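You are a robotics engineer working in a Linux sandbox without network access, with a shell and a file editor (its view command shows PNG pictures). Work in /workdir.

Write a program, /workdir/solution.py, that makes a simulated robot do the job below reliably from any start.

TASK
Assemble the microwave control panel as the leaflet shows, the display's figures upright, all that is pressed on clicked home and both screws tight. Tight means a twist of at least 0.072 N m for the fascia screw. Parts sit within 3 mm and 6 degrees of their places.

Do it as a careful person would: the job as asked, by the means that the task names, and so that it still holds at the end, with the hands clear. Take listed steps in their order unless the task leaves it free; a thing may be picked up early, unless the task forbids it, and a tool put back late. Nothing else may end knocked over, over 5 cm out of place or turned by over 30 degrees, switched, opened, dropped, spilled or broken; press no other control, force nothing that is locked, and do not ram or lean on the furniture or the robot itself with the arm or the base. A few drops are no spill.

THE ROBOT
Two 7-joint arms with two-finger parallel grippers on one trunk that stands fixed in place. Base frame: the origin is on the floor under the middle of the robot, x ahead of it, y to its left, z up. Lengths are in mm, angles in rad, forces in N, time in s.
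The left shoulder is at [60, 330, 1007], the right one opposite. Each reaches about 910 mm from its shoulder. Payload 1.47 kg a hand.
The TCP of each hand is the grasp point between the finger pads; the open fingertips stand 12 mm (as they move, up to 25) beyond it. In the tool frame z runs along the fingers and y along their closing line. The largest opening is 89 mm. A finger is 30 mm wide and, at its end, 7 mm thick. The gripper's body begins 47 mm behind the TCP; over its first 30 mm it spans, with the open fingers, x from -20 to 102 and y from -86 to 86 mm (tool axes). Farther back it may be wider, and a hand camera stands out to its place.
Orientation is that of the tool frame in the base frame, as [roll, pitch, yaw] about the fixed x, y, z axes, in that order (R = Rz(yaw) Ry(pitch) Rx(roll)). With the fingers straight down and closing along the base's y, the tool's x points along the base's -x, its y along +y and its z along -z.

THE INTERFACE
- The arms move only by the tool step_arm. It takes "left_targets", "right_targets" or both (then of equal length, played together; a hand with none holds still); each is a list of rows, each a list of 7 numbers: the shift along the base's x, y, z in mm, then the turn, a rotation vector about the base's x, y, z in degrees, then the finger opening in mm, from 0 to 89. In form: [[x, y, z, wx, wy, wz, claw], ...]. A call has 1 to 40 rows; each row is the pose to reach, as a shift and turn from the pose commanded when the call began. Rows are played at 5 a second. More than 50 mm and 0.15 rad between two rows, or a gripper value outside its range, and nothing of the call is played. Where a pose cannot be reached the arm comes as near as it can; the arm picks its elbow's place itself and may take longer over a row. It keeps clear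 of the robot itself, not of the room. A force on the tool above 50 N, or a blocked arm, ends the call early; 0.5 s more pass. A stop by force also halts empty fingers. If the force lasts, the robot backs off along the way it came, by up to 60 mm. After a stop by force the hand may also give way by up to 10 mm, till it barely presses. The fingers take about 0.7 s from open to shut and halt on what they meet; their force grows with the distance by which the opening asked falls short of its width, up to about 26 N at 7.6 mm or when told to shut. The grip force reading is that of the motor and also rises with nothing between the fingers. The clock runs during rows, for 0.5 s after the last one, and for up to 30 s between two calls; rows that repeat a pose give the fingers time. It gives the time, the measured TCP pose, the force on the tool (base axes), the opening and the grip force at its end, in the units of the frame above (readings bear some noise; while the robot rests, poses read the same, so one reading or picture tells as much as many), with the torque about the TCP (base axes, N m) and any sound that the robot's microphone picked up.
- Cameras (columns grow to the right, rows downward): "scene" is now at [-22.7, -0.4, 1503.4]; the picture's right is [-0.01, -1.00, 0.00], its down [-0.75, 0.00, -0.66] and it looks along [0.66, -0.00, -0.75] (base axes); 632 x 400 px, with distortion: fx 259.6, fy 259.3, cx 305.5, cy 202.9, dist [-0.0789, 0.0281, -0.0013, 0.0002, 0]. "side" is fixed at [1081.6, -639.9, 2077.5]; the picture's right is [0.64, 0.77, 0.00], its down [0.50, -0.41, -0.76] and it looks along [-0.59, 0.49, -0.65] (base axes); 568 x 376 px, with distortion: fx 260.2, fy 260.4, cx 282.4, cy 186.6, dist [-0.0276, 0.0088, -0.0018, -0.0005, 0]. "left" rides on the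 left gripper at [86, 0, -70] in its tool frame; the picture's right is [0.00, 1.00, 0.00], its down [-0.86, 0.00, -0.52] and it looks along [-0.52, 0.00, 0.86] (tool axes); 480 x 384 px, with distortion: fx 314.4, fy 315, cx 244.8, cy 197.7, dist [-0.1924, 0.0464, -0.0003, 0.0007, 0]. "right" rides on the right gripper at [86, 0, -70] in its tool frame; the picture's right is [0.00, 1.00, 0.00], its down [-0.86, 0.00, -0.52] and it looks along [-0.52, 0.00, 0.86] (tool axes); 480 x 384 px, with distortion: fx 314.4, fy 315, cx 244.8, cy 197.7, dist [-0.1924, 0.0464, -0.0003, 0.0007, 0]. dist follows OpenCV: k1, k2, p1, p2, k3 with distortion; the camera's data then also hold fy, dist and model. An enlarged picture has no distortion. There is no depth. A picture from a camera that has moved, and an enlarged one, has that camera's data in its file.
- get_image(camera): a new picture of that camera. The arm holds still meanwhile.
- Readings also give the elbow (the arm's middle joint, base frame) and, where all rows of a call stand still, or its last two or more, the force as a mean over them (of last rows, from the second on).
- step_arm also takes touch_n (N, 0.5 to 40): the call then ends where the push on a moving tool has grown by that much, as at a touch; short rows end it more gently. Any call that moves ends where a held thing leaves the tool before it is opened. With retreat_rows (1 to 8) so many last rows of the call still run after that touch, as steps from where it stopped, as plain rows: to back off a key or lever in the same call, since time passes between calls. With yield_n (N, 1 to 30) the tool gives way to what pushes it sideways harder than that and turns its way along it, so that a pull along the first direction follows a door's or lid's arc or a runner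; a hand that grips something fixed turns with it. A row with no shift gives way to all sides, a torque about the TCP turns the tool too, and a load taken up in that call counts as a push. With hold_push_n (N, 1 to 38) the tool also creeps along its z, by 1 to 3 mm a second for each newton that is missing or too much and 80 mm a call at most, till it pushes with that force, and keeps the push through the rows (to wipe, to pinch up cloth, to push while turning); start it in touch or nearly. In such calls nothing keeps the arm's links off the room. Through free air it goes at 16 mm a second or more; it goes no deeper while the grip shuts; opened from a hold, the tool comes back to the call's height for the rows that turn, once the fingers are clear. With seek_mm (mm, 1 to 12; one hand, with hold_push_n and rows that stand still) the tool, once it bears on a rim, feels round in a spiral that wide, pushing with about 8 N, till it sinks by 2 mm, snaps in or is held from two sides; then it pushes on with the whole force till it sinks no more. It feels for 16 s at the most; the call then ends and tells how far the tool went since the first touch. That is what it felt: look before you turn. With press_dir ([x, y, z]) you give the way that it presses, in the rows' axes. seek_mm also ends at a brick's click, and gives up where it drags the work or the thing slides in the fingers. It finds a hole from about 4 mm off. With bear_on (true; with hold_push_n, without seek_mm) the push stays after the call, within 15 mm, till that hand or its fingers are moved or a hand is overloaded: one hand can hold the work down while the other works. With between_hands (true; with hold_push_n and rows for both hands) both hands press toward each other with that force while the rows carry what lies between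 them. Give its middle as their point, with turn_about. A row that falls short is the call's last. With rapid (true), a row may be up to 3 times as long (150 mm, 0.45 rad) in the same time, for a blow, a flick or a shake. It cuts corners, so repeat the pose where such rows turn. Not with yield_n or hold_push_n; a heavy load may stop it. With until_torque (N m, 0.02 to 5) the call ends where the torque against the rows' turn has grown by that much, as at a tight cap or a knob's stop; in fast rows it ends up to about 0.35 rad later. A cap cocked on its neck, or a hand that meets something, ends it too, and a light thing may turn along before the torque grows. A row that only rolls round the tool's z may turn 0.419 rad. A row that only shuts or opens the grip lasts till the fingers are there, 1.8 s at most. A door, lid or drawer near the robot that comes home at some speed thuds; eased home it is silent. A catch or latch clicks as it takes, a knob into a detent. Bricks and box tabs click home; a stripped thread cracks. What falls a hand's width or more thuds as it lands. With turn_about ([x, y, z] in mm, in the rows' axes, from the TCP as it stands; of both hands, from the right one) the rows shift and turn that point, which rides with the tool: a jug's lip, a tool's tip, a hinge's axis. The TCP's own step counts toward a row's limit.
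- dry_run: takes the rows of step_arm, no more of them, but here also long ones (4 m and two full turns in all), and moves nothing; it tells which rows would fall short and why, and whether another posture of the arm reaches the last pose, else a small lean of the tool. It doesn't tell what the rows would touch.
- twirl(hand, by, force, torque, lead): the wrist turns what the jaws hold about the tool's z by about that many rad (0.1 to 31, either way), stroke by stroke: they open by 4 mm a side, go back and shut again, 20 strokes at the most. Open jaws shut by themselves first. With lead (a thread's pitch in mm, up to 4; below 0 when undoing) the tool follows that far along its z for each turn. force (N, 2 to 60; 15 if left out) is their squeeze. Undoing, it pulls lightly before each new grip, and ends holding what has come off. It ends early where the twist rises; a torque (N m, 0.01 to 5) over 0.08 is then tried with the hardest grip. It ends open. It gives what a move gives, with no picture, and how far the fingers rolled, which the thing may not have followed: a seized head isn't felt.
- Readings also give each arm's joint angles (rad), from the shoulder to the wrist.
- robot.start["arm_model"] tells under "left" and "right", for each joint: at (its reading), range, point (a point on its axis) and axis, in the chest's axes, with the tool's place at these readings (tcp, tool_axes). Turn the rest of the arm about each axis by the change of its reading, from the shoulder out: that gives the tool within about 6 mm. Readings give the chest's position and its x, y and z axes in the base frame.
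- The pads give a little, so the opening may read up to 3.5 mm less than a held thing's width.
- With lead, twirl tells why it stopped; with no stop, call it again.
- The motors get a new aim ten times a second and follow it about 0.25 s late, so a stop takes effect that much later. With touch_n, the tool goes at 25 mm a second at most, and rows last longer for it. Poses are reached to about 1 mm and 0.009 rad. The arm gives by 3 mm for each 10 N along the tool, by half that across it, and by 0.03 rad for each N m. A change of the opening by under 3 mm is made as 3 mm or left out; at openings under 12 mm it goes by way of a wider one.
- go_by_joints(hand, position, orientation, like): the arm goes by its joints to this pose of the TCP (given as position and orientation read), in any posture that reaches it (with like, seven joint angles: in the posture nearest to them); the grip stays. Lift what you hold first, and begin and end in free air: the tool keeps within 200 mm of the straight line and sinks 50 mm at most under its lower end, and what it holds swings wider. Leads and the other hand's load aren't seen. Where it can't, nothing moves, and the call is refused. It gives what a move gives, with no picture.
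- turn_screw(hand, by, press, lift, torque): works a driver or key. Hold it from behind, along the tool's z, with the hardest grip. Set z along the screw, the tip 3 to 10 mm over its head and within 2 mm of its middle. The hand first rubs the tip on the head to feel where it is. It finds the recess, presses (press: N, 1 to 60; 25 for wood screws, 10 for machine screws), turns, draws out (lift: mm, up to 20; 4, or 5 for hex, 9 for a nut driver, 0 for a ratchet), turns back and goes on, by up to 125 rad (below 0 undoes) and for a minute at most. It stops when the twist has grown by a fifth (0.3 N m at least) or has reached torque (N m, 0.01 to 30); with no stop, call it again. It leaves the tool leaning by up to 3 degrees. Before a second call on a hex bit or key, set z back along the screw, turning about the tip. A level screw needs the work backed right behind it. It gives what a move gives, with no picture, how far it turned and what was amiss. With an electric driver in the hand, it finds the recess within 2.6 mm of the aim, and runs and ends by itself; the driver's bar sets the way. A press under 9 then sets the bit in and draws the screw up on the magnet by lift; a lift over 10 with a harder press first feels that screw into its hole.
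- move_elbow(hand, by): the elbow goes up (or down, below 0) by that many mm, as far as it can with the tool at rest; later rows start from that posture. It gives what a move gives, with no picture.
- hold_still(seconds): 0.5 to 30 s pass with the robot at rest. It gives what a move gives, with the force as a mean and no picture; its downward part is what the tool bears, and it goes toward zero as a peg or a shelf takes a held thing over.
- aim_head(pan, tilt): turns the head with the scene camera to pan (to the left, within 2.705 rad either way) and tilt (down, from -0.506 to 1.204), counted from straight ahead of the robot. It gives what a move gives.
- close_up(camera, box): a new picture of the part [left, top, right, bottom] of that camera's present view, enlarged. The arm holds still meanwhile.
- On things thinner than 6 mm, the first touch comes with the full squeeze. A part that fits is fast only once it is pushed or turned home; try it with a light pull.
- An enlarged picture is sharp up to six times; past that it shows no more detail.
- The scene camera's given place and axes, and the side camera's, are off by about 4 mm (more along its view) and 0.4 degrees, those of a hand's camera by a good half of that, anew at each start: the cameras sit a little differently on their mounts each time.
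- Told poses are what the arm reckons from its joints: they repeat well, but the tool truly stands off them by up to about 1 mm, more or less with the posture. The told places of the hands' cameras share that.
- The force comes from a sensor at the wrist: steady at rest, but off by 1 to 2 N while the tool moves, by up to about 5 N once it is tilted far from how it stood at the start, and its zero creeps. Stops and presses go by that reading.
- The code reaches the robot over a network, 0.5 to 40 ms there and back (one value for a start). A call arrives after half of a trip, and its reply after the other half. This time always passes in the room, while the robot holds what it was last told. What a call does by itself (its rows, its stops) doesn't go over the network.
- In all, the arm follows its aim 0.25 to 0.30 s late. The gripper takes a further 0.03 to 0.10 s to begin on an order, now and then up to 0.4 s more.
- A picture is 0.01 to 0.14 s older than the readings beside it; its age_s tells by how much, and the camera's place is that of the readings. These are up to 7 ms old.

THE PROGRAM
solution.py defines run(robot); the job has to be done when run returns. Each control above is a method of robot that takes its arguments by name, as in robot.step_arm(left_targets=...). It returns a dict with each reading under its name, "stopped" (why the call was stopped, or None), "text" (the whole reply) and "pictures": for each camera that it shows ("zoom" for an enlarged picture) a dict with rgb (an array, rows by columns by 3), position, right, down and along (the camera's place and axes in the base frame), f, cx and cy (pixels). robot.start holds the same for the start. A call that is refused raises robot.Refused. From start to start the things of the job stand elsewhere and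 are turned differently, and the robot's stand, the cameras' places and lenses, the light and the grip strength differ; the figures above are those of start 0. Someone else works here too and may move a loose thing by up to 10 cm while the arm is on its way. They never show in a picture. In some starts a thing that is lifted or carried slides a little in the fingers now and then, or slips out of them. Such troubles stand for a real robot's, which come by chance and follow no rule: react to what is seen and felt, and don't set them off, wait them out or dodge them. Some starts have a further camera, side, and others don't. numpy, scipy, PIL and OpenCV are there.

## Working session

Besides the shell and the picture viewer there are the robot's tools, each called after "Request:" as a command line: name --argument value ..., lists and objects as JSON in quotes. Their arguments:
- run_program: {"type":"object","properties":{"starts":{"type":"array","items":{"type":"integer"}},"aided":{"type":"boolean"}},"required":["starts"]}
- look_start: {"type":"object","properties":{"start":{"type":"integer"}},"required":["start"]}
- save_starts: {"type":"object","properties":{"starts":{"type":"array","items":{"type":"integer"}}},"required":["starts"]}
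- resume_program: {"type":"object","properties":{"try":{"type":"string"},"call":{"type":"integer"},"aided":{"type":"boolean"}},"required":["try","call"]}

Start 0 reads:
t: 0.0
left_position: [393.9, 242.1, 1085.9]
left_orientation: [-3.141, -0.002, 3.142]
left_ft_force: [0.0, 0.0, 0.0]
left_torque: [0.0, 0.0, 0.0]
left_opening: 88.8
left_grip_force: 0.1
left_joint angles: [0.616, -0.468, -0.274, 2.128, -0.122, 1.47, -2.758]
left_elbow: [-2.9, 392.0, 1291.2]
right_position: [380.1, -570.8, 1080.7]
right_orientation: [3.142, 0.0, -3.141]
right_ft_force: [0.0, 0.0, 0.0]
right_torque: [0.0, 0.0, 0.0]
right_opening: 88.8
right_grip_force: 0.1
right_joint angles: [-0.834, -0.269, 0.162, 1.99, 0.044, 1.417, 2.457]
right_elbow: [47.9, -303.9, 1303.1]
chest position: [0.0, -0.2, 1006.9]
chest axes: [[1.0, -0.0004, 0.0], [0.0004, 1.0, 0.0], [0.0, 0.0, 1.0]]
head pan, tilt: [-0.005, 0.845]
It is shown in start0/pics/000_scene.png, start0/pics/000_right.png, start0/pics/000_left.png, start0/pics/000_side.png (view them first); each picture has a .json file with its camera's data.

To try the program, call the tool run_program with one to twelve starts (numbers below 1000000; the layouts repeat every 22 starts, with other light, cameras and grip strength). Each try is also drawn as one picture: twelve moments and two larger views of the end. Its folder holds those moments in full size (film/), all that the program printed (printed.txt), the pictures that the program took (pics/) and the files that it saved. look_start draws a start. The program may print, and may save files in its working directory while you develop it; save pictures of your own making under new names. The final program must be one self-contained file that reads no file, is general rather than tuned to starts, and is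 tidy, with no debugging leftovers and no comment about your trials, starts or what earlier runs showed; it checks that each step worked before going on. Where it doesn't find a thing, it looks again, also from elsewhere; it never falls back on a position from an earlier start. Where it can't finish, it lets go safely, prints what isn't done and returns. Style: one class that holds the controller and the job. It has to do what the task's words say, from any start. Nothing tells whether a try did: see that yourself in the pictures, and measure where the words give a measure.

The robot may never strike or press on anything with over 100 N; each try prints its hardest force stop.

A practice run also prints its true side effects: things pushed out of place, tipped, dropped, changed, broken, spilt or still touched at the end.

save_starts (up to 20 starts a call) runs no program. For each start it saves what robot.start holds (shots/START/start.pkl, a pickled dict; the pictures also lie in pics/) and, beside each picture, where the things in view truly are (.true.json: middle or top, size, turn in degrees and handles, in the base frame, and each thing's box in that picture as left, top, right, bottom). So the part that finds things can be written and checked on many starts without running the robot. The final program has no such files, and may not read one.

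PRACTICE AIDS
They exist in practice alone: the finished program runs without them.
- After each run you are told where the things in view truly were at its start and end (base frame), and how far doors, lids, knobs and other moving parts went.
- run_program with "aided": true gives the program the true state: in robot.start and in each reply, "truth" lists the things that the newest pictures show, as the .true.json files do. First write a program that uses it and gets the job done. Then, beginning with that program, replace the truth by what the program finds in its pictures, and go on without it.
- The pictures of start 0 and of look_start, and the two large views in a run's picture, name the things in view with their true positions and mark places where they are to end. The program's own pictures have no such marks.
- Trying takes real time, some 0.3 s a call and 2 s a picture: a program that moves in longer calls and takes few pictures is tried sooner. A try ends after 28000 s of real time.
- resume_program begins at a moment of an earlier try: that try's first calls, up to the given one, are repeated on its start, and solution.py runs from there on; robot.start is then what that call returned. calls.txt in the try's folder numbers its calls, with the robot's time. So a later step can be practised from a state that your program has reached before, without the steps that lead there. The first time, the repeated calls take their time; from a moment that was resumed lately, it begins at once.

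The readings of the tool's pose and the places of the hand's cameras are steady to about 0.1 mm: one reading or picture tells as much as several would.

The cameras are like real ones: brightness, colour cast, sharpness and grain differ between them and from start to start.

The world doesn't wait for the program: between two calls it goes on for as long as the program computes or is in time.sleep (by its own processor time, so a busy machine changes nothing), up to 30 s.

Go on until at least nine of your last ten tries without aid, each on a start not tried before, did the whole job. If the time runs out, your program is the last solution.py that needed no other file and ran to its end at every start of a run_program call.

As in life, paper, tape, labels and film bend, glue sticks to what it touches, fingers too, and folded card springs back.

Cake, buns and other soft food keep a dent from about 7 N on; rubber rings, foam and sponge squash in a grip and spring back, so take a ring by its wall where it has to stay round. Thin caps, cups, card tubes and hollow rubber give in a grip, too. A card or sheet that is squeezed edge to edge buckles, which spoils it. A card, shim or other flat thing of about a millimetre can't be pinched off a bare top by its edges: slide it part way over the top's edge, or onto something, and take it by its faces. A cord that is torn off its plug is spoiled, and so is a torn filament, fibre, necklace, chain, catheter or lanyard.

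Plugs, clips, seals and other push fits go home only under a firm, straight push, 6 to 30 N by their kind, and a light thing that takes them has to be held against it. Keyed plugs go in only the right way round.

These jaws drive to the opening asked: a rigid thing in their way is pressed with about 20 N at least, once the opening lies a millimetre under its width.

```bash
cd /workdir; ls -laR . | head -50; cat start0/pics/*.json; nproc; python3 -c "import cv2, scipy, numpy; print(cv2.__version__, scipy.__version__, numpy.__version__)"
```

```text
.:
total 16
drwxr-xr-x  4 agent agent 4096 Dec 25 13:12 .
drwxr-xr-x 22 root  root  4096 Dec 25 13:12 ..
drwxr-xr-x  2 agent agent 4096 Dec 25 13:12 pics
drwxr-xr-x  3 agent agent 4096 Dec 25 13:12 start0

./pics:
total 8
drwxr-xr-x 2 agent agent 4096 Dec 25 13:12 .
drwxr-xr-x 4 agent agent 4096 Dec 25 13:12 ..

./start0:
total 12
drwxr-xr-x 3 agent agent 4096 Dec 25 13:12 .
drwxr-xr-x 4 agent agent 4096 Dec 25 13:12 ..
drwxr-xr-x 2 agent agent 4096 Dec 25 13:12 pics

./start0/pics:
total 1192
drwxr-xr-x 2 agent agent   4096 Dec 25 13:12 .
drwxr-xr-x 3 agent agent   4096 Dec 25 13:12 ..
-rw-r--r-- 1 agent agent    272 Jan  1  1970 000_left.json
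-rw-r--r-- 1 agent agent 272474 Jan  1  1970 000_left.png
-rw-r--r-- 1 agent agent    272 Jan  1  1970 000_right.json
-rw-r--r-- 1 agent agent 224057 Jan  1  1970 000_right.png
-rw-r--r-- 1 agent agent    272 Jan  1  1970 000_scene.json
-rw-r--r-- 1 agent agent 327955 Jan  1  1970 000_scene.png
-rw-r--r-- 1 agent agent    275 Jan  1  1970 000_side.json
-rw-r--r-- 1 agent agent 362303 Jan  1  1970 000_side.png
{"position": [309.2, 242.1, 1156.3], "right": [-0.0008, 1.0, 0.0007], "down": [0.8572, 0.0003, 0.5149], "along": [0.5149, 0.0011, -0.8572], "f": 314.4, "cx": 244.8, "cy": 197.7, "fy": 315.0, "dist": [-0.1924, 0.0464, -0.0003, 0.0007, 0], "model": "radial", "age_s": 0.038}{"position": [294.5, -571.5, 1152.2], "right": [-0.0002, 1.0, 0.0004], "down": [0.856, -0.0001, 0.5171], "along": [0.5171, 0.0004, -0.856], "f": 314.4, "cx": 244.8, "cy": 197.7, "fy": 315.0, "dist": [-0.1924, 0.0464, -0.0003, 0.0007, 0], "model": "radial", "age_s": 0.037}{"position": [-22.7, -0.4, 1503.4], "right": [-0.0053, -1.0, 0.0], "down": [-0.7473, 0.0039, -0.6644], "along": [0.6644, -0.0035, -0.7473], "f": 259.6, "cx": 305.5, "cy": 202.9, "fy": 259.3, "dist": [-0.0789, 0.0281, -0.0013, 0.0002, 0], "model": "radial", "age_s": 0.038}{"position": [1081.6, -639.9, 2077.5], "right": [0.6402, 0.7682, 0.0], "down": [0.4959, -0.4133, -0.7637], "along": [-0.5867, 0.489, -0.6455], "f": 260.2, "cx": 282.4, "cy": 186.6, "fy": 260.4, "dist": [-0.0276, 0.0088, -0.0018, -0.0005, 0], "model": "radial", "age_s": 0.03}2
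4.12.0 1.16.1 2.3.5
```

View /workdir/start0/pics/000_scene.png

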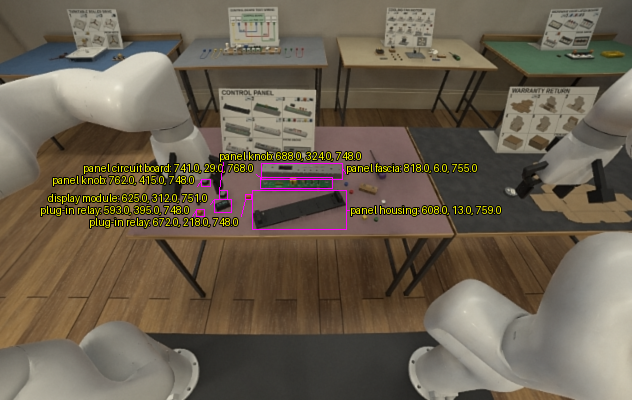

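View /workdir/start0/pics/000_right.png

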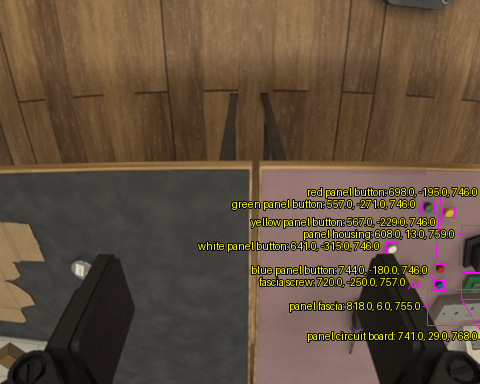

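View /workdir/start0/pics/000_left.png

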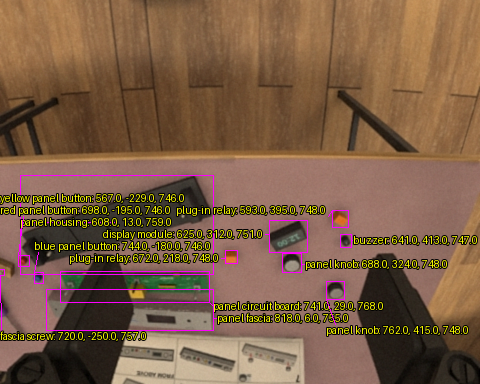

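View /workdir/start0/pics/000_side.png

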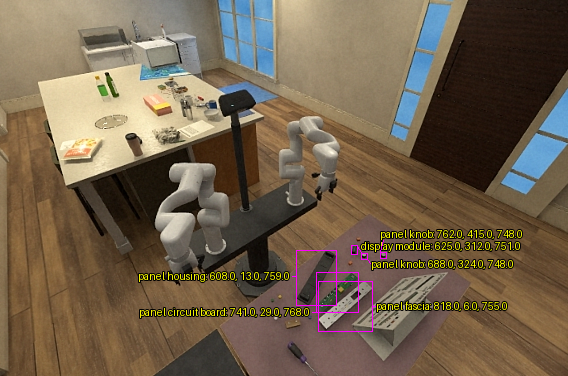

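```bash
cd /workdir; cat > solution.py <<'EOF'
import numpy as np, cv2
def save(name, p):
    cv2.imwrite(name, p['rgb'][:, :, ::-1])
def run(robot):
    s = robot.start
    for k, v in s.items():
        if k != 'pictures':
            print(k, ':', v)
    for i, box in enumerate([[212, 82, 322, 158], [215, 85, 270, 125], [265, 85, 320, 125], [215, 118, 270, 158], [265, 118, 320, 158],
                             [245, 150, 355, 235], [345, 155, 445, 230], [170, 155, 270, 230]]):
        r = robot.close_up(camera='scene', box=box)
        print({k: (v if k != 'pictures' else {c: {kk: (vv if kk != 'rgb' else vv.shape) for kk, vv in p.items()} for c, p in v.items()}) for k, v in r.items()})
        save(f'z{i}.png', r['pictures']['zoom'])
EOF
```

```text
(no output)
```

Request:
run_program --starts '[0]' --aided true

```text
start 0: the program ran to its end; ended at 0 s after 8 calls; force stops 0; side effects: none; picture: runs/001_start0/film.png
truly, at the start (base frame, mm): panel housing middle [608.0, 13.0, 759.0], turned -72.0 degrees; panel circuit board middle [741.0, 29.0, 768.0], turned -89.0 degrees; panel fascia middle [818.0, 6.0, 755.0], turned -93.0 degrees; display module middle [625.0, 312.0, 751.0], turned -60.0 degrees; plug-in relay middle [672.0, 218.0, 748.0], turned -90.0 degrees; plug-in relay middle [593.0, 395.0, 748.0], turned -120.0 degrees; buzzer middle [641.0, 413.0, 747.0], turned -75.0 degrees; blue panel button middle [744.0, -180.0, 746.0], turned -92.0 degrees; yellow panel button middle [567.0, -229.0, 746.0], turned -113.0 degrees; white panel button middle [641.0, -315.0, 746.0], turned -109.0 degrees; red panel button middle [698.0, -195.0, 746.0], turned -86.0 degrees; green panel button middle [557.0, -271.0,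 746.0], turned -89.0 degrees; panel knob middle [688.0, 324.0, 748.0], turned -73.0 degrees; panel knob middle [762.0, 415.0, 748.0], turned -73.0 degrees; fascia screw middle [720.0, -250.0, 757.0], turned -116.0 degrees
truly, at the end (base frame, mm): panel housing middle [608.0, 13.0, 759.0], turned -72.0 degrees; panel circuit board middle [741.0, 29.0, 768.0], turned -89.0 degrees; panel fascia middle [818.0, 6.0, 755.0], turned -93.0 degrees; display module middle [625.0, 312.0, 751.0], turned -60.0 degrees; plug-in relay middle [672.0, 218.0, 748.0], turned -90.0 degrees; plug-in relay middle [593.0, 395.0, 748.0], turned -120.0 degrees; buzzer middle [641.0, 413.0, 747.0], turned -75.0 degrees; blue panel button middle [744.0, -180.0, 746.0], turned -92.0 degrees; yellow panel button middle [567.0, -229.0, 746.0], turned -113.0 degrees; white panel button middle [641.0, -315.0, 746.0], turned -109.0 degrees; red panel button middle [698.0, -195.0, 746.0], turned -86.0 degrees; green panel button middle [557.0, -271.0, 746.0], turned -89.0 degrees; panel knob middle [688.0, 324.0, 748.0], turned -73.0 degrees; panel knob middle [762.0, 415.0, 748.0], turned -73.0 degrees; fascia screw middle [720.0, -250.0, 757.0], turned -116.0 degrees
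 cx and cy of its own': '', 'truth': [{'name': 'panel housing', 'centre': [608.0, 13.0, 759.0], 'size': [352.0, 72.0, 39.0], 'yaw': -72.0, 'tilt': 0, 'foot_top_z': [740.0, 779.0]}, {'name': 'panel circuit board', 'centre': [741.0, 29.0, 768.0], 'size': [292.0, 44.0, 36.0], 'yaw': -89.0, 'tilt': 0, 'foot_top_z': [750.0, 785.0]}, {'name': 'panel fascia', 'centre': [818.0, 6.0, 755.0], 'size': [340.0, 56.0, 30.0], 'yaw': -93.0, 'tilt': 0, 'foot_top_z': [740.0, 769.0]}, {'name': 'display module', 'centre': [625.0, 312.0, 751.0], 'size': [56.0, 24.0, 23.0], 'yaw': -60.0, 'tilt': 0, 'foot_top_z': [740.0, 763.0]}, {'name': 'plug-in relay', 'centre': [672.0, 218.0, 748.0], 'size': [20.0, 14.0, 17.0], 'yaw': -90.0, 'tilt': 0, 'foot_top_z': [740.0, 757.0]}, {'name': 'plug-in relay', 'centre': [593.0, 395.0, 748.0], 'size': [20.0, 14.0, 17.0], 'yaw': -120.0, 'tilt': 0, 'foot_top_z': [740.0, 757.0]}, {'name': 'buzzer', 'centre': [641.0, 413.0, 747.0], 'size': [14.0, 14.0, 14.0], 'yaw': -75.0, 'tilt': 0, 'foot_top_z': [740.0, 754.0]}, {'name': 'blue panel button', 'centre': [744.0, -180.0, 746.0], 'size': [16.0, 16.0, 12.0], 'yaw': -92.0, 'tilt': 0, 'foot_top_z': [740.0, 752.0]}, {'name': 'yellow panel button', 'centre': [567.0, -229.0, 746.0], 'size': [16.0, 16.0, 12.0], 'yaw': -113.0, 'tilt': 0, 'foot_top_z': [740.0, 752.0]}, {'name': 'white panel button', 'centre': [641.0, -315.0, 746.0], 'size': [16.0, 16.0, 12.0], 'yaw': -109.0, 'tilt': 0, 'foot_top_z': [740.0, 752.0]}, {'name': 'red panel button', 'centre': [698.0, -195.0, 746.0], 'size': [16.0, 16.0, 12.0], 'yaw': -86.0, 'tilt': 0, 'foot_top_z': [740.0, 752.0]}, {'name': 'green panel button', 'centre': [557.0, -271.0, 746.0], 'size': [16.0, 16.0, 12.0], 'yaw': -89.0, 'tilt': 0, 'foot_top_z': [740.0, 752.0]}, {'name': 'panel knob',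 'centre': [688.0, 324.0, 748.0], 'size': [30.0, 30.0, 17.0], 'yaw': -73.0, 'tilt': 0, 'foot_top_z': [740.0, 757.0]}, {'name': 'panel knob', 'centre': [762.0, 415.0, 748.0], 'size': [30.0, 30.0, 17.0], 'yaw': -73.0, 'tilt': 0, 'foot_top_z': [740.0, 757.0]}, {'name': 'fascia screw', 'centre': [720.0, -250.0, 757.0], 'size': [9.0, 9.0, 18.0], 'yaw': -116.0, 'tilt': 0, 'foot_top_z': [748.0, 766.0]}], 'pictures': {'zoom': {'position': array([-2.2700e+01, -4.0000e-01,  1.5034e+03]), 'right': array([-0.0048, -1.    ,  0.    ]), 'down': array([-0.7473,  0.0036, -0.6644]), 'along': array([ 0.6644, -0.0032, -0.7473]), 'f': 1338.7, 'cx': 764.9, 'cy': 252.4, 'age_s': 0.04, 'rgb': (396, 632, 3)}}}
```

Request:
save_starts --starts '[0,1,2,3,4,5,6,7,8,9,10]'

```text
shots/0: start.pkl, pics/000_scene.true.json, pics/000_right.true.json, pics/000_left.true.json, pics/000_side.true.json
shots/1: start.pkl, pics/000_scene.true.json, pics/000_right.true.json, pics/000_left.true.json, pics/000_side.true.json
shots/2: start.pkl, pics/000_scene.true.json, pics/000_right.true.json, pics/000_left.true.json, pics/000_side.true.json
shots/3: start.pkl, pics/000_scene.true.json, pics/000_right.true.json, pics/000_left.true.json, pics/000_side.true.json
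shots/4: start.pkl, pics/000_scene.true.json, pics/000_right.true.json, pics/000_left.true.json, pics/000_side.true.json
shots/5: start.pkl, pics/000_scene.true.json, pics/000_right.true.json, pics/000_left.true.json, pics/000_side.true.json
shots/6: start.pkl, pics/000_scene.true.json, pics/000_right.true.json, pics/000_left.true.json, pics/000_side.true.json
shots/7: start.pkl, pics/000_scene.true.json, pics/000_right.true.json, pics/000_left.true.json, pics/000_side.true.json
shots/8: start.pkl, pics/000_scene.true.json, pics/000_right.true.json, pics/000_left.true.json, pics/000_side.true.json
shots/9: start.pkl, pics/000_scene.true.json, pics/000_right.true.json, pics/000_left.true.json, pics/000_side.true.json
shots/10: start.pkl, pics/000_scene.true.json, pics/000_right.true.json, pics/000_left.true.json, pics/000_side.true.json
```

```bash
cd /workdir; ls -R runs/001_start0; cut -c1-1500 runs/001_start0/printed.txt | head -40; cat runs/001_start0/calls.txt
```

```text
runs/001_start0:
calls.txt
film
film.png
pics
printed.txt
solution.py
z0.png
z1.png
z2.png
z3.png
z4.png
z5.png
z6.png
z7.png

runs/001_start0/film:
00_0s.png
01_0s.png
02_0s.png
03_0s.png
04_0s.png
05_0s.png
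06_0s.png
07_0s.png
08_0s.png
09_0s.png
10_0s.png
11_0s.png

runs/001_start0/pics:
000_left.json
000_left.png
000_right.json
000_right.png
000_scene.json
000_scene.png
000_side.json
000_side.png
001_zoom.json
001_zoom.png
002_zoom.json
002_zoom.png
003_zoom.json
003_zoom.png
004_zoom.json
004_zoom.png
005_zoom.json
005_zoom.png
006_zoom.json
006_zoom.png
007_zoom.json
007_zoom.png
008_zoom.json
008_zoom.png
stopped : None
text : t: 0.0
left_position: [393.9, 242.1, 1085.9]
left_orientation: [-3.141, -0.002, 3.142]
left_ft_force: [0.0, 0.0, 0.0]
left_torque: [0.0, 0.0, 0.0]
left_opening: 88.8
left_grip_force: 0.1
left_joint angles: [0.616, -0.468, -0.274, 2.128, -0.122, 1.47, -2.758]
left_elbow: [-2.9, 392.0, 1291.2]
right_position: [380.1, -570.8, 1080.7]
right_orientation: [3.142, 0.0, -3.141]
right_ft_force: [0.0, 0.0, 0.0]
right_torque: [0.0, 0.0, 0.0]
right_opening: 88.8
right_grip_force: 0.1
right_joint angles: [-0.834, -0.269, 0.162, 1.99, 0.044, 1.417, 2.457]
right_elbow: [47.9, -303.9, 1303.1]
chest position: [0.0, -0.2, 1006.9]
chest axes: [[1.0, -0.0004, 0.0], [0.0004, 1.0, 0.0], [0.0, 0.0, 1.0]]
head pan, tilt: [-0.005, 0.845]
t : 0.0
left_position : [393.9, 242.1, 1085.9]
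left_orientation : [-3.141, -0.002, 3.142]
left_ft_force : [0.0, 0.0, 0.0]
left_torque : [0.0, 0.0, 0.0]
left_opening : 88.8
left_grip_force : 0.1
left_joint angles : [0.616, -0.468, -0.274, 2.128, -0.122, 1.47, -2.758]
left_elbow : [-2.9, 392.0, 1291.2]
right_position : [380.1, -570.8, 1080.7]
right_orientation : [3.142, 0.0, -3.141]
right_ft_force : [0.0, 0.0, 0.0]
right_torque : [0.0, 0.0, 0.0]
right_opening : 88.8
right_grip_force : 0.1
right_joint angles : [-0.834, -0.269, 0.162, 1.99, 0.044, 1.417, 2.457]
right_elbow : [47.9, -303.9, 1303.1]
chest position : [0.0, -0.2, 1006.9]
chest axes : [[1.0, -0.0004, 0.0], [0.0004, 1.0, 0.0], [0.0, 0.0, 1.0]]
1 0.1 s close_up
2 0.1 s close_up
3 0.2 s close_up
4 0.2 s close_up
5 0.3 s close_up
6 0.4 s close_up
7 0.4 s close_up
8 0.5 s close_up
```

View /workdir/runs/001_start0/film.png

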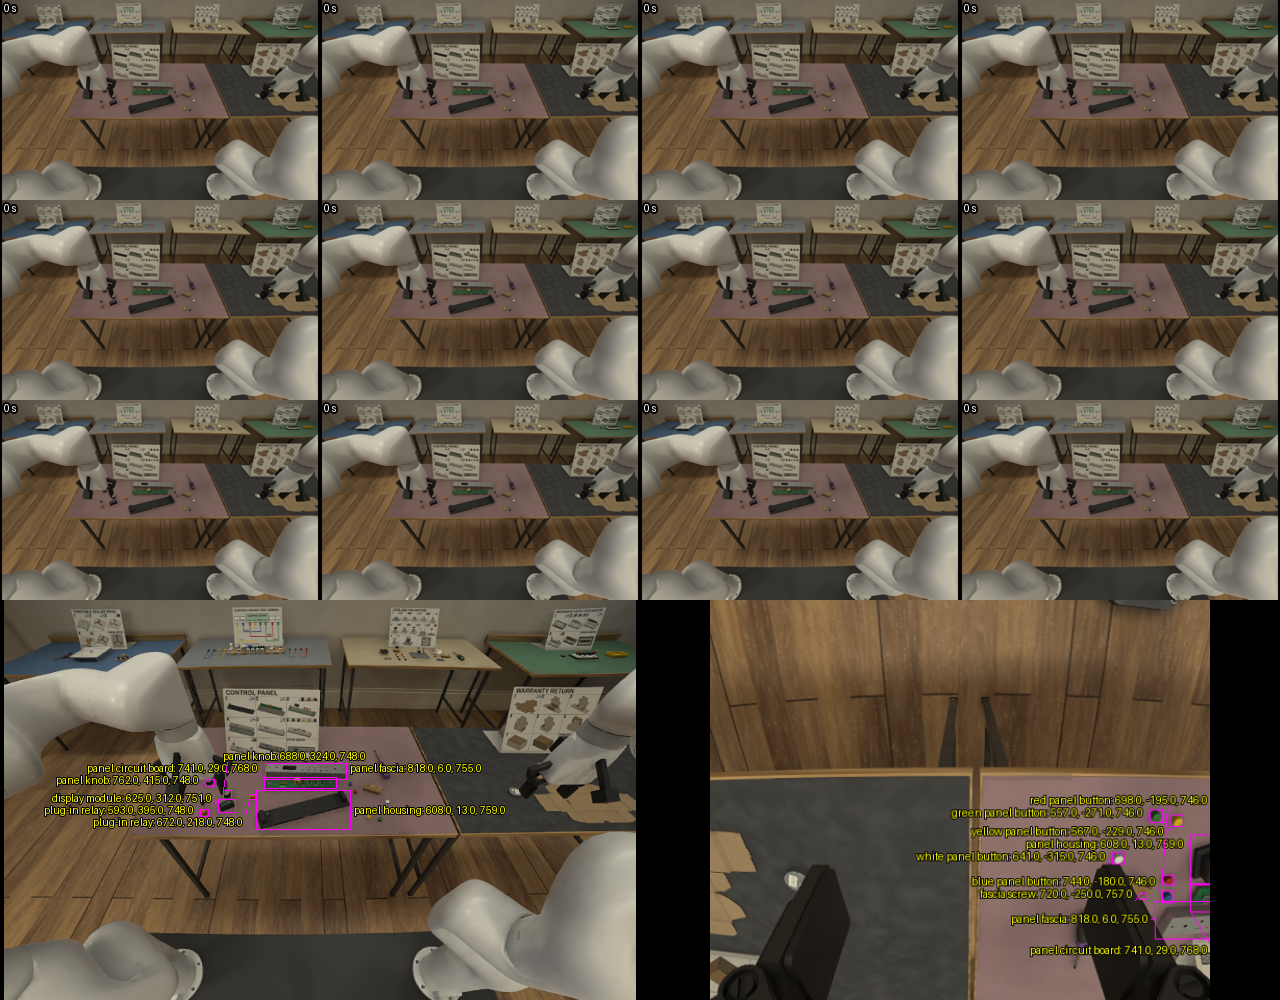

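View /workdir/runs/001_start0/z0.png

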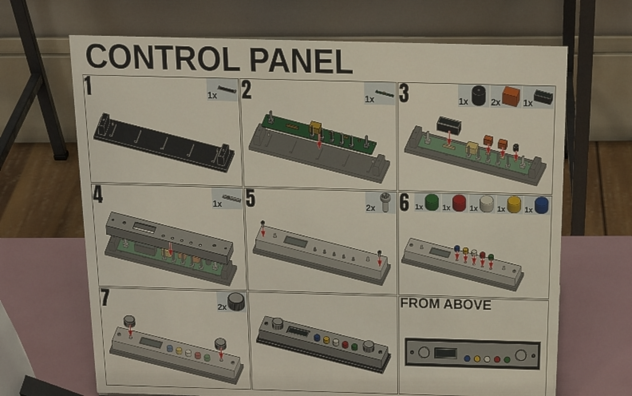

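View /workdir/runs/001_start0/z1.png

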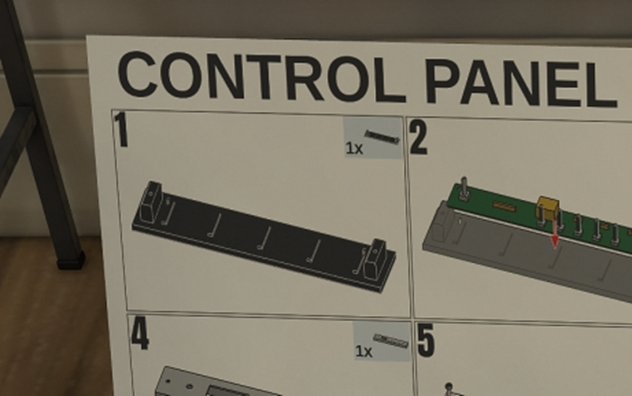

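View /workdir/runs/001_start0/z5.png

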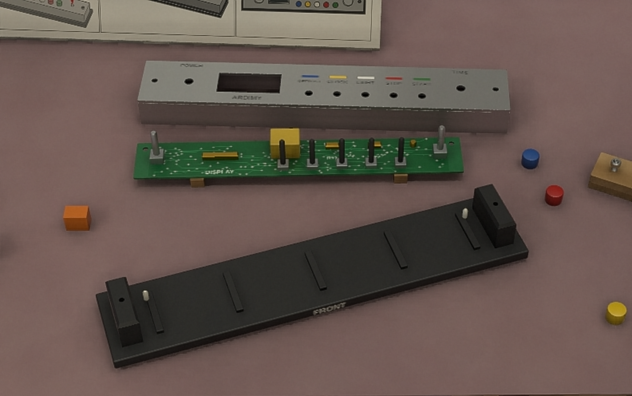

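View /workdir/runs/001_start0/z6.png

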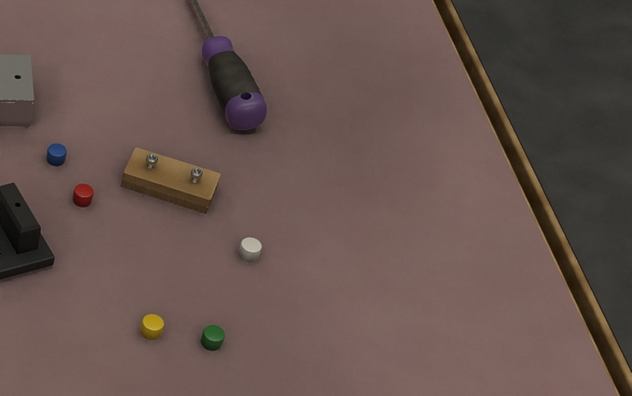

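```bash
cd /workdir; cut -c1-2500 runs/001_start0/printed.txt | sed -n 41,46p
```

```text
head pan, tilt : [-0.005, 0.845]
truth : [{'name': 'panel housing', 'centre': [608.0, 13.0, 759.0], 'size': [352.0, 72.0, 39.0], 'yaw': -72.0, 'tilt': 0, 'foot_top_z': [740.0, 779.0]}, {'name': 'panel circuit board', 'centre': [741.0, 29.0, 768.0], 'size': [292.0, 44.0, 36.0], 'yaw': -89.0, 'tilt': 0, 'foot_top_z': [750.0, 785.0]}, {'name': 'panel fascia', 'centre': [818.0, 6.0, 755.0], 'size': [340.0, 56.0, 30.0], 'yaw': -93.0, 'tilt': 0, 'foot_top_z': [740.0, 769.0]}, {'name': 'display module', 'centre': [625.0, 312.0, 751.0], 'size': [56.0, 24.0, 23.0], 'yaw': -60.0, 'tilt': 0, 'foot_top_z': [740.0, 763.0]}, {'name': 'plug-in relay', 'centre': [672.0, 218.0, 748.0], 'size': [20.0, 14.0, 17.0], 'yaw': -90.0, 'tilt': 0, 'foot_top_z': [740.0, 757.0]}, {'name': 'plug-in relay', 'centre': [593.0, 395.0, 748.0], 'size': [20.0, 14.0, 17.0], 'yaw': -120.0, 'tilt': 0, 'foot_top_z': [740.0, 757.0]}, {'name': 'buzzer', 'centre': [641.0, 413.0, 747.0], 'size': [14.0, 14.0, 14.0], 'yaw': -75.0, 'tilt': 0, 'foot_top_z': [740.0, 754.0]}, {'name': 'blue panel button', 'centre': [744.0, -180.0, 746.0], 'size': [16.0, 16.0, 12.0], 'yaw': -92.0, 'tilt': 0, 'foot_top_z': [740.0, 752.0]}, {'name': 'yellow panel button', 'centre': [567.0, -229.0, 746.0], 'size': [16.0, 16.0, 12.0], 'yaw': -113.0, 'tilt': 0, 'foot_top_z': [740.0, 752.0]}, {'name': 'white panel button', 'centre': [641.0, -315.0, 746.0], 'size': [16.0, 16.0, 12.0], 'yaw': -109.0, 'tilt': 0, 'foot_top_z': [740.0, 752.0]}, {'name': 'red panel button', 'centre': [698.0, -195.0, 746.0], 'size': [16.0, 16.0, 12.0], 'yaw': -86.0, 'tilt': 0, 'foot_top_z': [740.0, 752.0]}, {'name': 'green panel button', 'centre': [557.0, -271.0, 746.0], 'size':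 [16.0, 16.0, 12.0], 'yaw': -89.0, 'tilt': 0, 'foot_top_z': [740.0, 752.0]}, {'name': 'panel knob', 'centre': [688.0, 324.0, 748.0], 'size': [30.0, 30.0, 17.0], 'yaw': -73.0, 'tilt': 0, 'foot_top_z': [740.0, 757.0]}, {'name': 'panel knob', 'centre': [762.0, 415.0, 748.0], 'size': [30.0, 30.0, 17.0], 'yaw': -73.0, 'tilt': 0, 'foot_top_z': [740.0, 757.0]}, {'name': 'fascia screw', 'centre': [720.0, -250.0, 757.0], 'size': [9.0, 9.0, 18.0], 'yaw': -116.0, 'tilt': 0, 'foot_top_z': [748.0, 766.0]}]
arm_model : {'left': {'at': [0.61593, -0.46862, -0.27437, 2.12756, -0.1227, 1.46974, -2.75849], 'range': [[-3.05433, 3.05433], [-2.02458, 2.05949], [-3.05433, 3.05433], [-0.05236, 3.15905], [-3.05433, 3.05433], [-1.65806, 3.10669], [-3.05433, 3.05433]], 'point': [[60.0, 330.0, 0.0], [60.0, 330.0, 0.0], [-48.0, 406.4, 261.4], [-3.0, 392.0, 284.2], [323.9, 270.7, 325.7], [323.9, 270.7, 325.7], [394.3, 242.3, 228.6]], 'axis': [[0.0, 0.0, -1.0], [0.5777, 0.8162, 0.0], [0.3686, -0.2609, -0.8922], [0.3588, 0.9253, -0.1223], [-0.9228, 0.3714, 0.1024], [0.3733, 0.9277, -0.0006], [0.0017, 0.0, 1.0]], 'slides': [False, False, False, False, False, False, False], 'tcp': [394.0, 242.3, 78.8], 'tool_axes': [[-1.0, -0.0006, 0.0017], [-0.0006, 1.0, 0.0], [-0.0017, 0.0, -1.0]]}, 'right': {'at': [-0.83392, -0.26843, 0.16214, 1.9895, 0.04346, 1.41651, 2.45777], 'range': [[-3.05433, 3.05433], [-2.02458, 2.05949], [-3.05433, 3.05433], [-0.05236, 3.15905], [-3.05433, 3.05433], [-1.65806, 3.10669], [-3.05433, 3.05433]], 'point': [[60.0, -330.0, 0.0], [60.0, -330.0, 0.0], [7.8, -272.5, 282.5], [47.6, -303.8, 296.2], [321.2, -522.5, 320.4], [321.2, -522.5, 320.4], [380.2, -570.6, 223.4]], 'axis': [[0.0, 0.0, 1.0], [0.7406, 0.672, 0.0], [-0.1782, 0.1964, 0.9642], [0.6263, 0.7784, -0.0428], [0.7659, -0.6246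, -0.1529], [0.632, 0.775, 0.0001], [0.0007, -0.0004, -1.0]], 'slides': [False, False, False, False, False, False, False], 'tcp': [380.3, -570.7, 73.7], 'tool_axes': [[-1.0, 0.0003, -0.0007], [0.0003, 1.0, -0.0004], [0.0007, -0.0004, -1.0]]}}
{'stopped': None, 'text': '5.02 times; it has an f, cx and cy of its own', '5.02 times; it has an f, cx and cy of its own': '', 'truth': [{'name': 'panel housing', 'centre': [608.0, 13.0, 759.0], 'size': [352.0, 72.0, 39.0], 'yaw': -72.0, 'tilt': 0, 'foot_top_z': [740.0, 779.0]}, {'name': 'panel circuit board', 'centre': [741.0, 29.0, 768.0], 'size': [292.0, 44.0, 36.0], 'yaw': -89.0, 'tilt': 0, 'foot_top_z': [750.0, 785.0]}, {'name': 'panel fascia', 'centre': [818.0, 6.0, 755.0], 'size': [340.0, 56.0, 30.0], 'yaw': -93.0, 'tilt': 0, 'foot_top_z': [740.0, 769.0]}, {'name': 'display module', 'centre': [625.0, 312.0, 751.0], 'size': [56.0, 24.0, 23.0], 'yaw': -60.0, 'tilt': 0, 'foot_top_z': [740.0, 763.0]}, {'name': 'plug-in relay', 'centre': [672.0, 218.0, 748.0], 'size': [20.0, 14.0, 17.0], 'yaw': -90.0, 'tilt': 0, 'foot_top_z': [740.0, 757.0]}, {'name': 'plug-in relay', 'centre': [593.0, 395.0, 748.0], 'size': [20.0, 14.0, 17.0], 'yaw': -120.0, 'tilt': 0, 'foot_top_z': [740.0, 757.0]}, {'name': 'buzzer', 'centre': [641.0, 413.0, 747.0], 'size': [14.0, 14.0, 14.0], 'yaw': -75.0, 'tilt': 0, 'foot_top_z': [740.0, 754.0]}, {'name': 'blue panel button', 'centre': [744.0, -180.0, 746.0], 'size': [16.0, 16.0, 12.0], 'yaw': -92.0, 'tilt': 0, 'foot_top_z': [740.0, 752.0]}, {'name': 'yellow panel button', 'centre': [567.0, -229.0, 746.0], 'size': [16.0, 16.0, 12.0], 'yaw': -113.0, 'tilt': 0, 'foot_top_z': [740.0, 752.0]}, {'name': 'white panel button', 'centre': [641.0, -315.0, 746.0], 'size': [16.0, 16.0, 12.0], 'yaw': -109.0, 'tilt': 0, 'foot_top_z':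 [740.0, 752.0]}, {'name': 'red panel button', 'centre': [698.0, -195.0, 746.0], 'size': [16.0, 16.0, 12.0], 'yaw': -86.0, 'tilt': 0, 'foot_top_z': [740.0, 752.0]}, {'name': 'green panel button', 'centre': [557.0, -271.0, 746.0], 'size': [16.0, 16.0, 12.0], 'yaw': -89.0, 'tilt': 0, 'foot_top_z': [740.0, 752.0]}, {'name': 'panel knob', 'centre': [688.0, 324.0, 748.0], 'size': [30.0, 30.0, 17.0], 'yaw': -73.0, 'tilt': 0, 'foot_top_z': [740.0, 757.0]}, {'name': 'panel knob', 'centre': [762.0, 415.0, 748.0], 'size': [30.0, 30.0, 17.0], 'yaw': -73.0, 'tilt': 0, 'foot_top_z': [740.0, 757.0]}, {'name': 'fascia screw', 'centre': [720.0, -250.0, 757.0], 'size': [9.0, 9.0, 18.0], 'yaw': -116.0, 'tilt': 0, 'foot_top_z': [748.0, 766.0]}], 'pictures': {'zoom': {'position': array([-2.2700e+01, -5.0000e-01,  1.5034e+03]), 'right': array([-0.0049, -1.    ,  0.    ]), 'down': array([-0.7473,  0.0037, -0.6644]), 'along': array([ 0.6644
{'stopped': None, 'text': '9.41 times; it has an f, cx and cy of its own', '9.41 times; it has an f, cx and cy of its own': '', 'truth': [{'name': 'panel housing', 'centre': [608.0, 13.0, 759.0], 'size': [352.0, 72.0, 39.0], 'yaw': -72.0, 'tilt': 0, 'foot_top_z': [740.0, 779.0]}, {'name': 'panel circuit board', 'centre': [741.0, 29.0, 768.0], 'size': [292.0, 44.0, 36.0], 'yaw': -89.0, 'tilt': 0, 'foot_top_z': [750.0, 785.0]}, {'name': 'panel fascia', 'centre': [818.0, 6.0, 755.0], 'size': [340.0, 56.0, 30.0], 'yaw': -93.0, 'tilt': 0, 'foot_top_z': [740.0, 769.0]}, {'name': 'display module', 'centre': [625.0, 312.0, 751.0], 'size': [56.0, 24.0, 23.0], 'yaw': -60.0, 'tilt': 0, 'foot_top_z': [740.0, 763.0]}, {'name': 'plug-in relay', 'centre': [672.0, 218.0, 748.0], 'size': [20.0, 14.0, 17.0], 'yaw': -90.0, 'tilt': 0, 'foot_top_z': [740.0, 757.0]}, {'name': 'plug-in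 relay', 'centre': [593.0, 395.0, 748.0], 'size': [20.0, 14.0, 17.0], 'yaw': -120.0, 'tilt': 0, 'foot_top_z': [740.0, 757.0]}, {'name': 'buzzer', 'centre': [641.0, 413.0, 747.0], 'size': [14.0, 14.0, 14.0], 'yaw': -75.0, 'tilt': 0, 'foot_top_z': [740.0, 754.0]}, {'name': 'blue panel button', 'centre': [744.0, -180.0, 746.0], 'size': [16.0, 16.0, 12.0], 'yaw': -92.0, 'tilt': 0, 'foot_top_z': [740.0, 752.0]}, {'name': 'yellow panel button', 'centre': [567.0, -229.0, 746.0], 'size': [16.0, 16.0, 12.0], 'yaw': -113.0, 'tilt': 0, 'foot_top_z': [740.0, 752.0]}, {'name': 'white panel button', 'centre': [641.0, -315.0, 746.0], 'size': [16.0, 16.0, 12.0], 'yaw': -109.0, 'tilt': 0, 'foot_top_z': [740.0, 752.0]}, {'name': 'red panel button', 'centre': [698.0, -195.0, 746.0], 'size': [16.0, 16.0, 12.0], 'yaw': -86.0, 'tilt': 0, 'foot_top_z': [740.0, 752.0]}, {'name': 'green panel button', 'centre': [557.0, -271.0, 746.0], 'size': [16.0, 16.0, 12.0], 'yaw': -89.0, 'tilt': 0, 'foot_top_z': [740.0, 752.0]}, {'name': 'panel knob', 'centre': [688.0, 324.0, 748.0], 'size': [30.0, 30.0, 17.0], 'yaw': -73.0, 'tilt': 0, 'foot_top_z': [740.0, 757.0]}, {'name': 'panel knob', 'centre': [762.0, 415.0, 748.0], 'size': [30.0, 30.0, 17.0], 'yaw': -73.0, 'tilt': 0, 'foot_top_z': [740.0, 757.0]}, {'name': 'fascia screw', 'centre': [720.0, -250.0, 757.0], 'size': [9.0, 9.0, 18.0], 'yaw': -116.0, 'tilt': 0, 'foot_top_z': [748.0, 766.0]}], 'pictures': {'zoom': {'position': array([-2.2700e+01, -4.0000e-01,  1.5034e+03]), 'right': array([-0.0048, -1.    ,  0.    ]), 'down': array([-0.7473,  0.0036, -0.6644]), 'along': array([ 0.6644
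{'stopped': None, 'text': '9.55 times; it has an f, cx and cy of its own', '9.55 times; it has an f, cx and cy of its own': '', 'truth': [{'name': 'panel housing', 'centre': [608.0, 13.0, 759.0], 'size': [352.0, 72.0, 39.0], 'yaw': -72.0, 'tilt': 0, 'foot_top_z': [740.0, 779.0]}, {'name': 'panel circuit board', 'centre': [741.0, 29.0, 768.0], 'size': [292.0, 44.0, 36.0], 'yaw': -89.0, 'tilt': 0, 'foot_top_z': [750.0, 785.0]}, {'name': 'panel fascia', 'centre': [818.0, 6.0, 755.0], 'size': [340.0, 56.0, 30.0], 'yaw': -93.0, 'tilt': 0, 'foot_top_z': [740.0, 769.0]}, {'name': 'display module', 'centre': [625.0, 312.0, 751.0], 'size': [56.0, 24.0, 23.0], 'yaw': -60.0, 'tilt': 0, 'foot_top_z': [740.0, 763.0]}, {'name': 'plug-in relay', 'centre': [672.0, 218.0, 748.0], 'size': [20.0, 14.0, 17.0], 'yaw': -90.0, 'tilt': 0, 'foot_top_z': [740.0, 757.0]}, {'name': 'plug-in relay', 'centre': [593.0, 395.0, 748.0], 'size': [20.0, 14.0, 17.0], 'yaw': -120.0, 'tilt': 0, 'foot_top_z': [740.0, 757.0]}, {'name': 'buzzer', 'centre': [641.0, 413.0, 747.0], 'size': [14.0, 14.0, 14.0], 'yaw': -75.0, 'tilt': 0, 'foot_top_z': [740.0, 754.0]}, {'name': 'blue panel button', 'centre': [744.0, -180.0, 746.0], 'size': [16.0, 16.0, 12.0], 'yaw': -92.0, 'tilt': 0, 'foot_top_z': [740.0, 752.0]}, {'name': 'yellow panel button', 'centre': [567.0, -229.0, 746.0], 'size': [16.0, 16.0, 12.0], 'yaw': -113.0, 'tilt': 0, 'foot_top_z': [740.0, 752.0]}, {'name': 'white panel button', 'centre': [641.0, -315.0, 746.0], 'size': [16.0, 16.0, 12.0], 'yaw': -109.0, 'tilt': 0, 'foot_top_z': [740.0, 752.0]}, {'name': 'red panel button', 'centre': [698.0, -195.0, 746.0], 'size': [16.0, 16.0, 12.0], 'yaw': -86.0, 'tilt': 0, 'foot_top_z': [740.0, 752.0]}, {'name': 'green panel button', 'centre': [557.0, -271.0, 746.0], 'size':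 [16.0, 16.0, 12.0], 'yaw': -89.0, 'tilt': 0, 'foot_top_z': [740.0, 752.0]}, {'name': 'panel knob', 'centre': [688.0, 324.0, 748.0], 'size': [30.0, 30.0, 17.0], 'yaw': -73.0, 'tilt': 0, 'foot_top_z': [740.0, 757.0]}, {'name': 'panel knob', 'centre': [762.0, 415.0, 748.0], 'size': [30.0, 30.0, 17.0], 'yaw': -73.0, 'tilt': 0, 'foot_top_z': [740.0, 757.0]}, {'name': 'fascia screw', 'centre': [720.0, -250.0, 757.0], 'size': [9.0, 9.0, 18.0], 'yaw': -116.0, 'tilt': 0, 'foot_top_z': [748.0, 766.0]}], 'pictures': {'zoom': {'position': array([-2.2700e+01, -4.0000e-01,  1.5034e+03]), 'right': array([-0.0048, -1.    ,  0.    ]), 'down': array([-0.7473,  0.0036, -0.6644]), 'along': array([ 0.6644
```

```bash
cd /workdir; cat > /tmp/m.py <<'EOF'
import pickle, json, glob, numpy as np, cv2
ims=[]
for s in range(11):
    d=pickle.load(open(f'shots/{s}/start.pkl','rb'))
    p=d['pictures']
    print(s, list(p), 'L',d['left_position'],'R',d['right_position'],'head',d['head pan, tilt'],'chest',d['chest position'], p['scene']['position'], p['scene']['f'], p['left']['f'])
    seen={}
    for f in glob.glob(f'shots/{s}/pics/*.true.json'):
        j=json.load(open(f))
        for t in (j if isinstance(j,list) else j.get('things',j)):
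            seen[(t['name'],tuple(t['centre']))]=t
    print('   ', '; '.join(f"{k[0].replace('panel ','')} {int(k[1][0])},{int(k[1][1])},{int(k[1][2])} {t['yaw']:.0f}" for k,t in sorted(seen.items())))
    im=p['scene']['rgb'][60:280,130:500,::-1]
    im=cv2.resize(im,None,fx=1.4,fy=1.4,interpolation=cv2.INTER_CUBIC)
    cv2.putText(im,str(s),(5,25),0,0.8,(0,255,255),2)
    ims.append(im)
ims.append(np.zeros_like(ims[0]))
cv2.imwrite('/tmp/m.png',np.vstack([np.hstack(ims[i:i+3]) for i in range(0,12,3)]))
EOF
python3 /tmp/m.py; head -c 600 shots/1/pics/000_scene.true.json
```

```text
0 ['scene', 'right', 'left', 'side'] L [393.9, 242.1, 1085.9] R [380.1, -570.8, 1080.7] head [-0.005, 0.845] chest [0.0, -0.2, 1006.9] [-2.2700e+01 -4.0000e-01  1.5034e+03] 259.6 314.4
    blue button 744,-180,746 -92; buzzer 641,413,747 -75; display module 625,312,751 -60; fascia screw 720,-250,757 -116; green button 557,-271,746 -89; circuit board 741,29,768 -89; fascia 818,6,755 -93; housing 608,13,759 -72; knob 688,324,748 -73; knob 762,415,748 -73; plug-in relay 593,395,748 -120; plug-in relay 672,218,748 -90; red button 698,-195,746 -86; white button 641,-315,746 -109; yellow button 567,-229,746 -113
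{"time_s": 0.0, "things": [{"name": "panel housing", "centre": [643.0, 70.0, 759.0], "size": [352.0, 72.0, 39.0], "yaw": -85.0, "tilt": 0, "foot_top_z": [740.0, 779.0], "box": [180, 210, 189, 227]}, {"name": "panel circuit board", "centre": [740.0, 50.0, 768.0], "size": [292.0, 44.0, 36.0], "yaw": -90.0, "tilt": 0, "foot_top_z": [750.0, 785.0], "box": [171, 212, 180, 226]}, {"name": "panel fascia", "centre": [822.0, 78.0, 755.0], "size": [340.0, 56.0, 30.0], "yaw": -94.0, "tilt": 0, "foot_top_z": [740.0, 769.0], "box": [160, 213, 175, 231]}, {"name": "display module", "centre": [610.0, 300.0, Traceback (most recent call last):
  File "/tmp/m.py", line 6, in <module>
    print(s, list(p), 'L',d['left_position'],'R',d['right_position'],'head',d['head pan, tilt'],'chest',d['chest position'], p['scene']['position'], p['scene']['f'], p['left']['f'])
                                                                            ~^^^^^^^^^^^^^^^^^^
KeyError: 'head pan, tilt'
```

View /tmp/m.png

```text
The path /tmp/m.png does not exist. Please provide a valid path.
```

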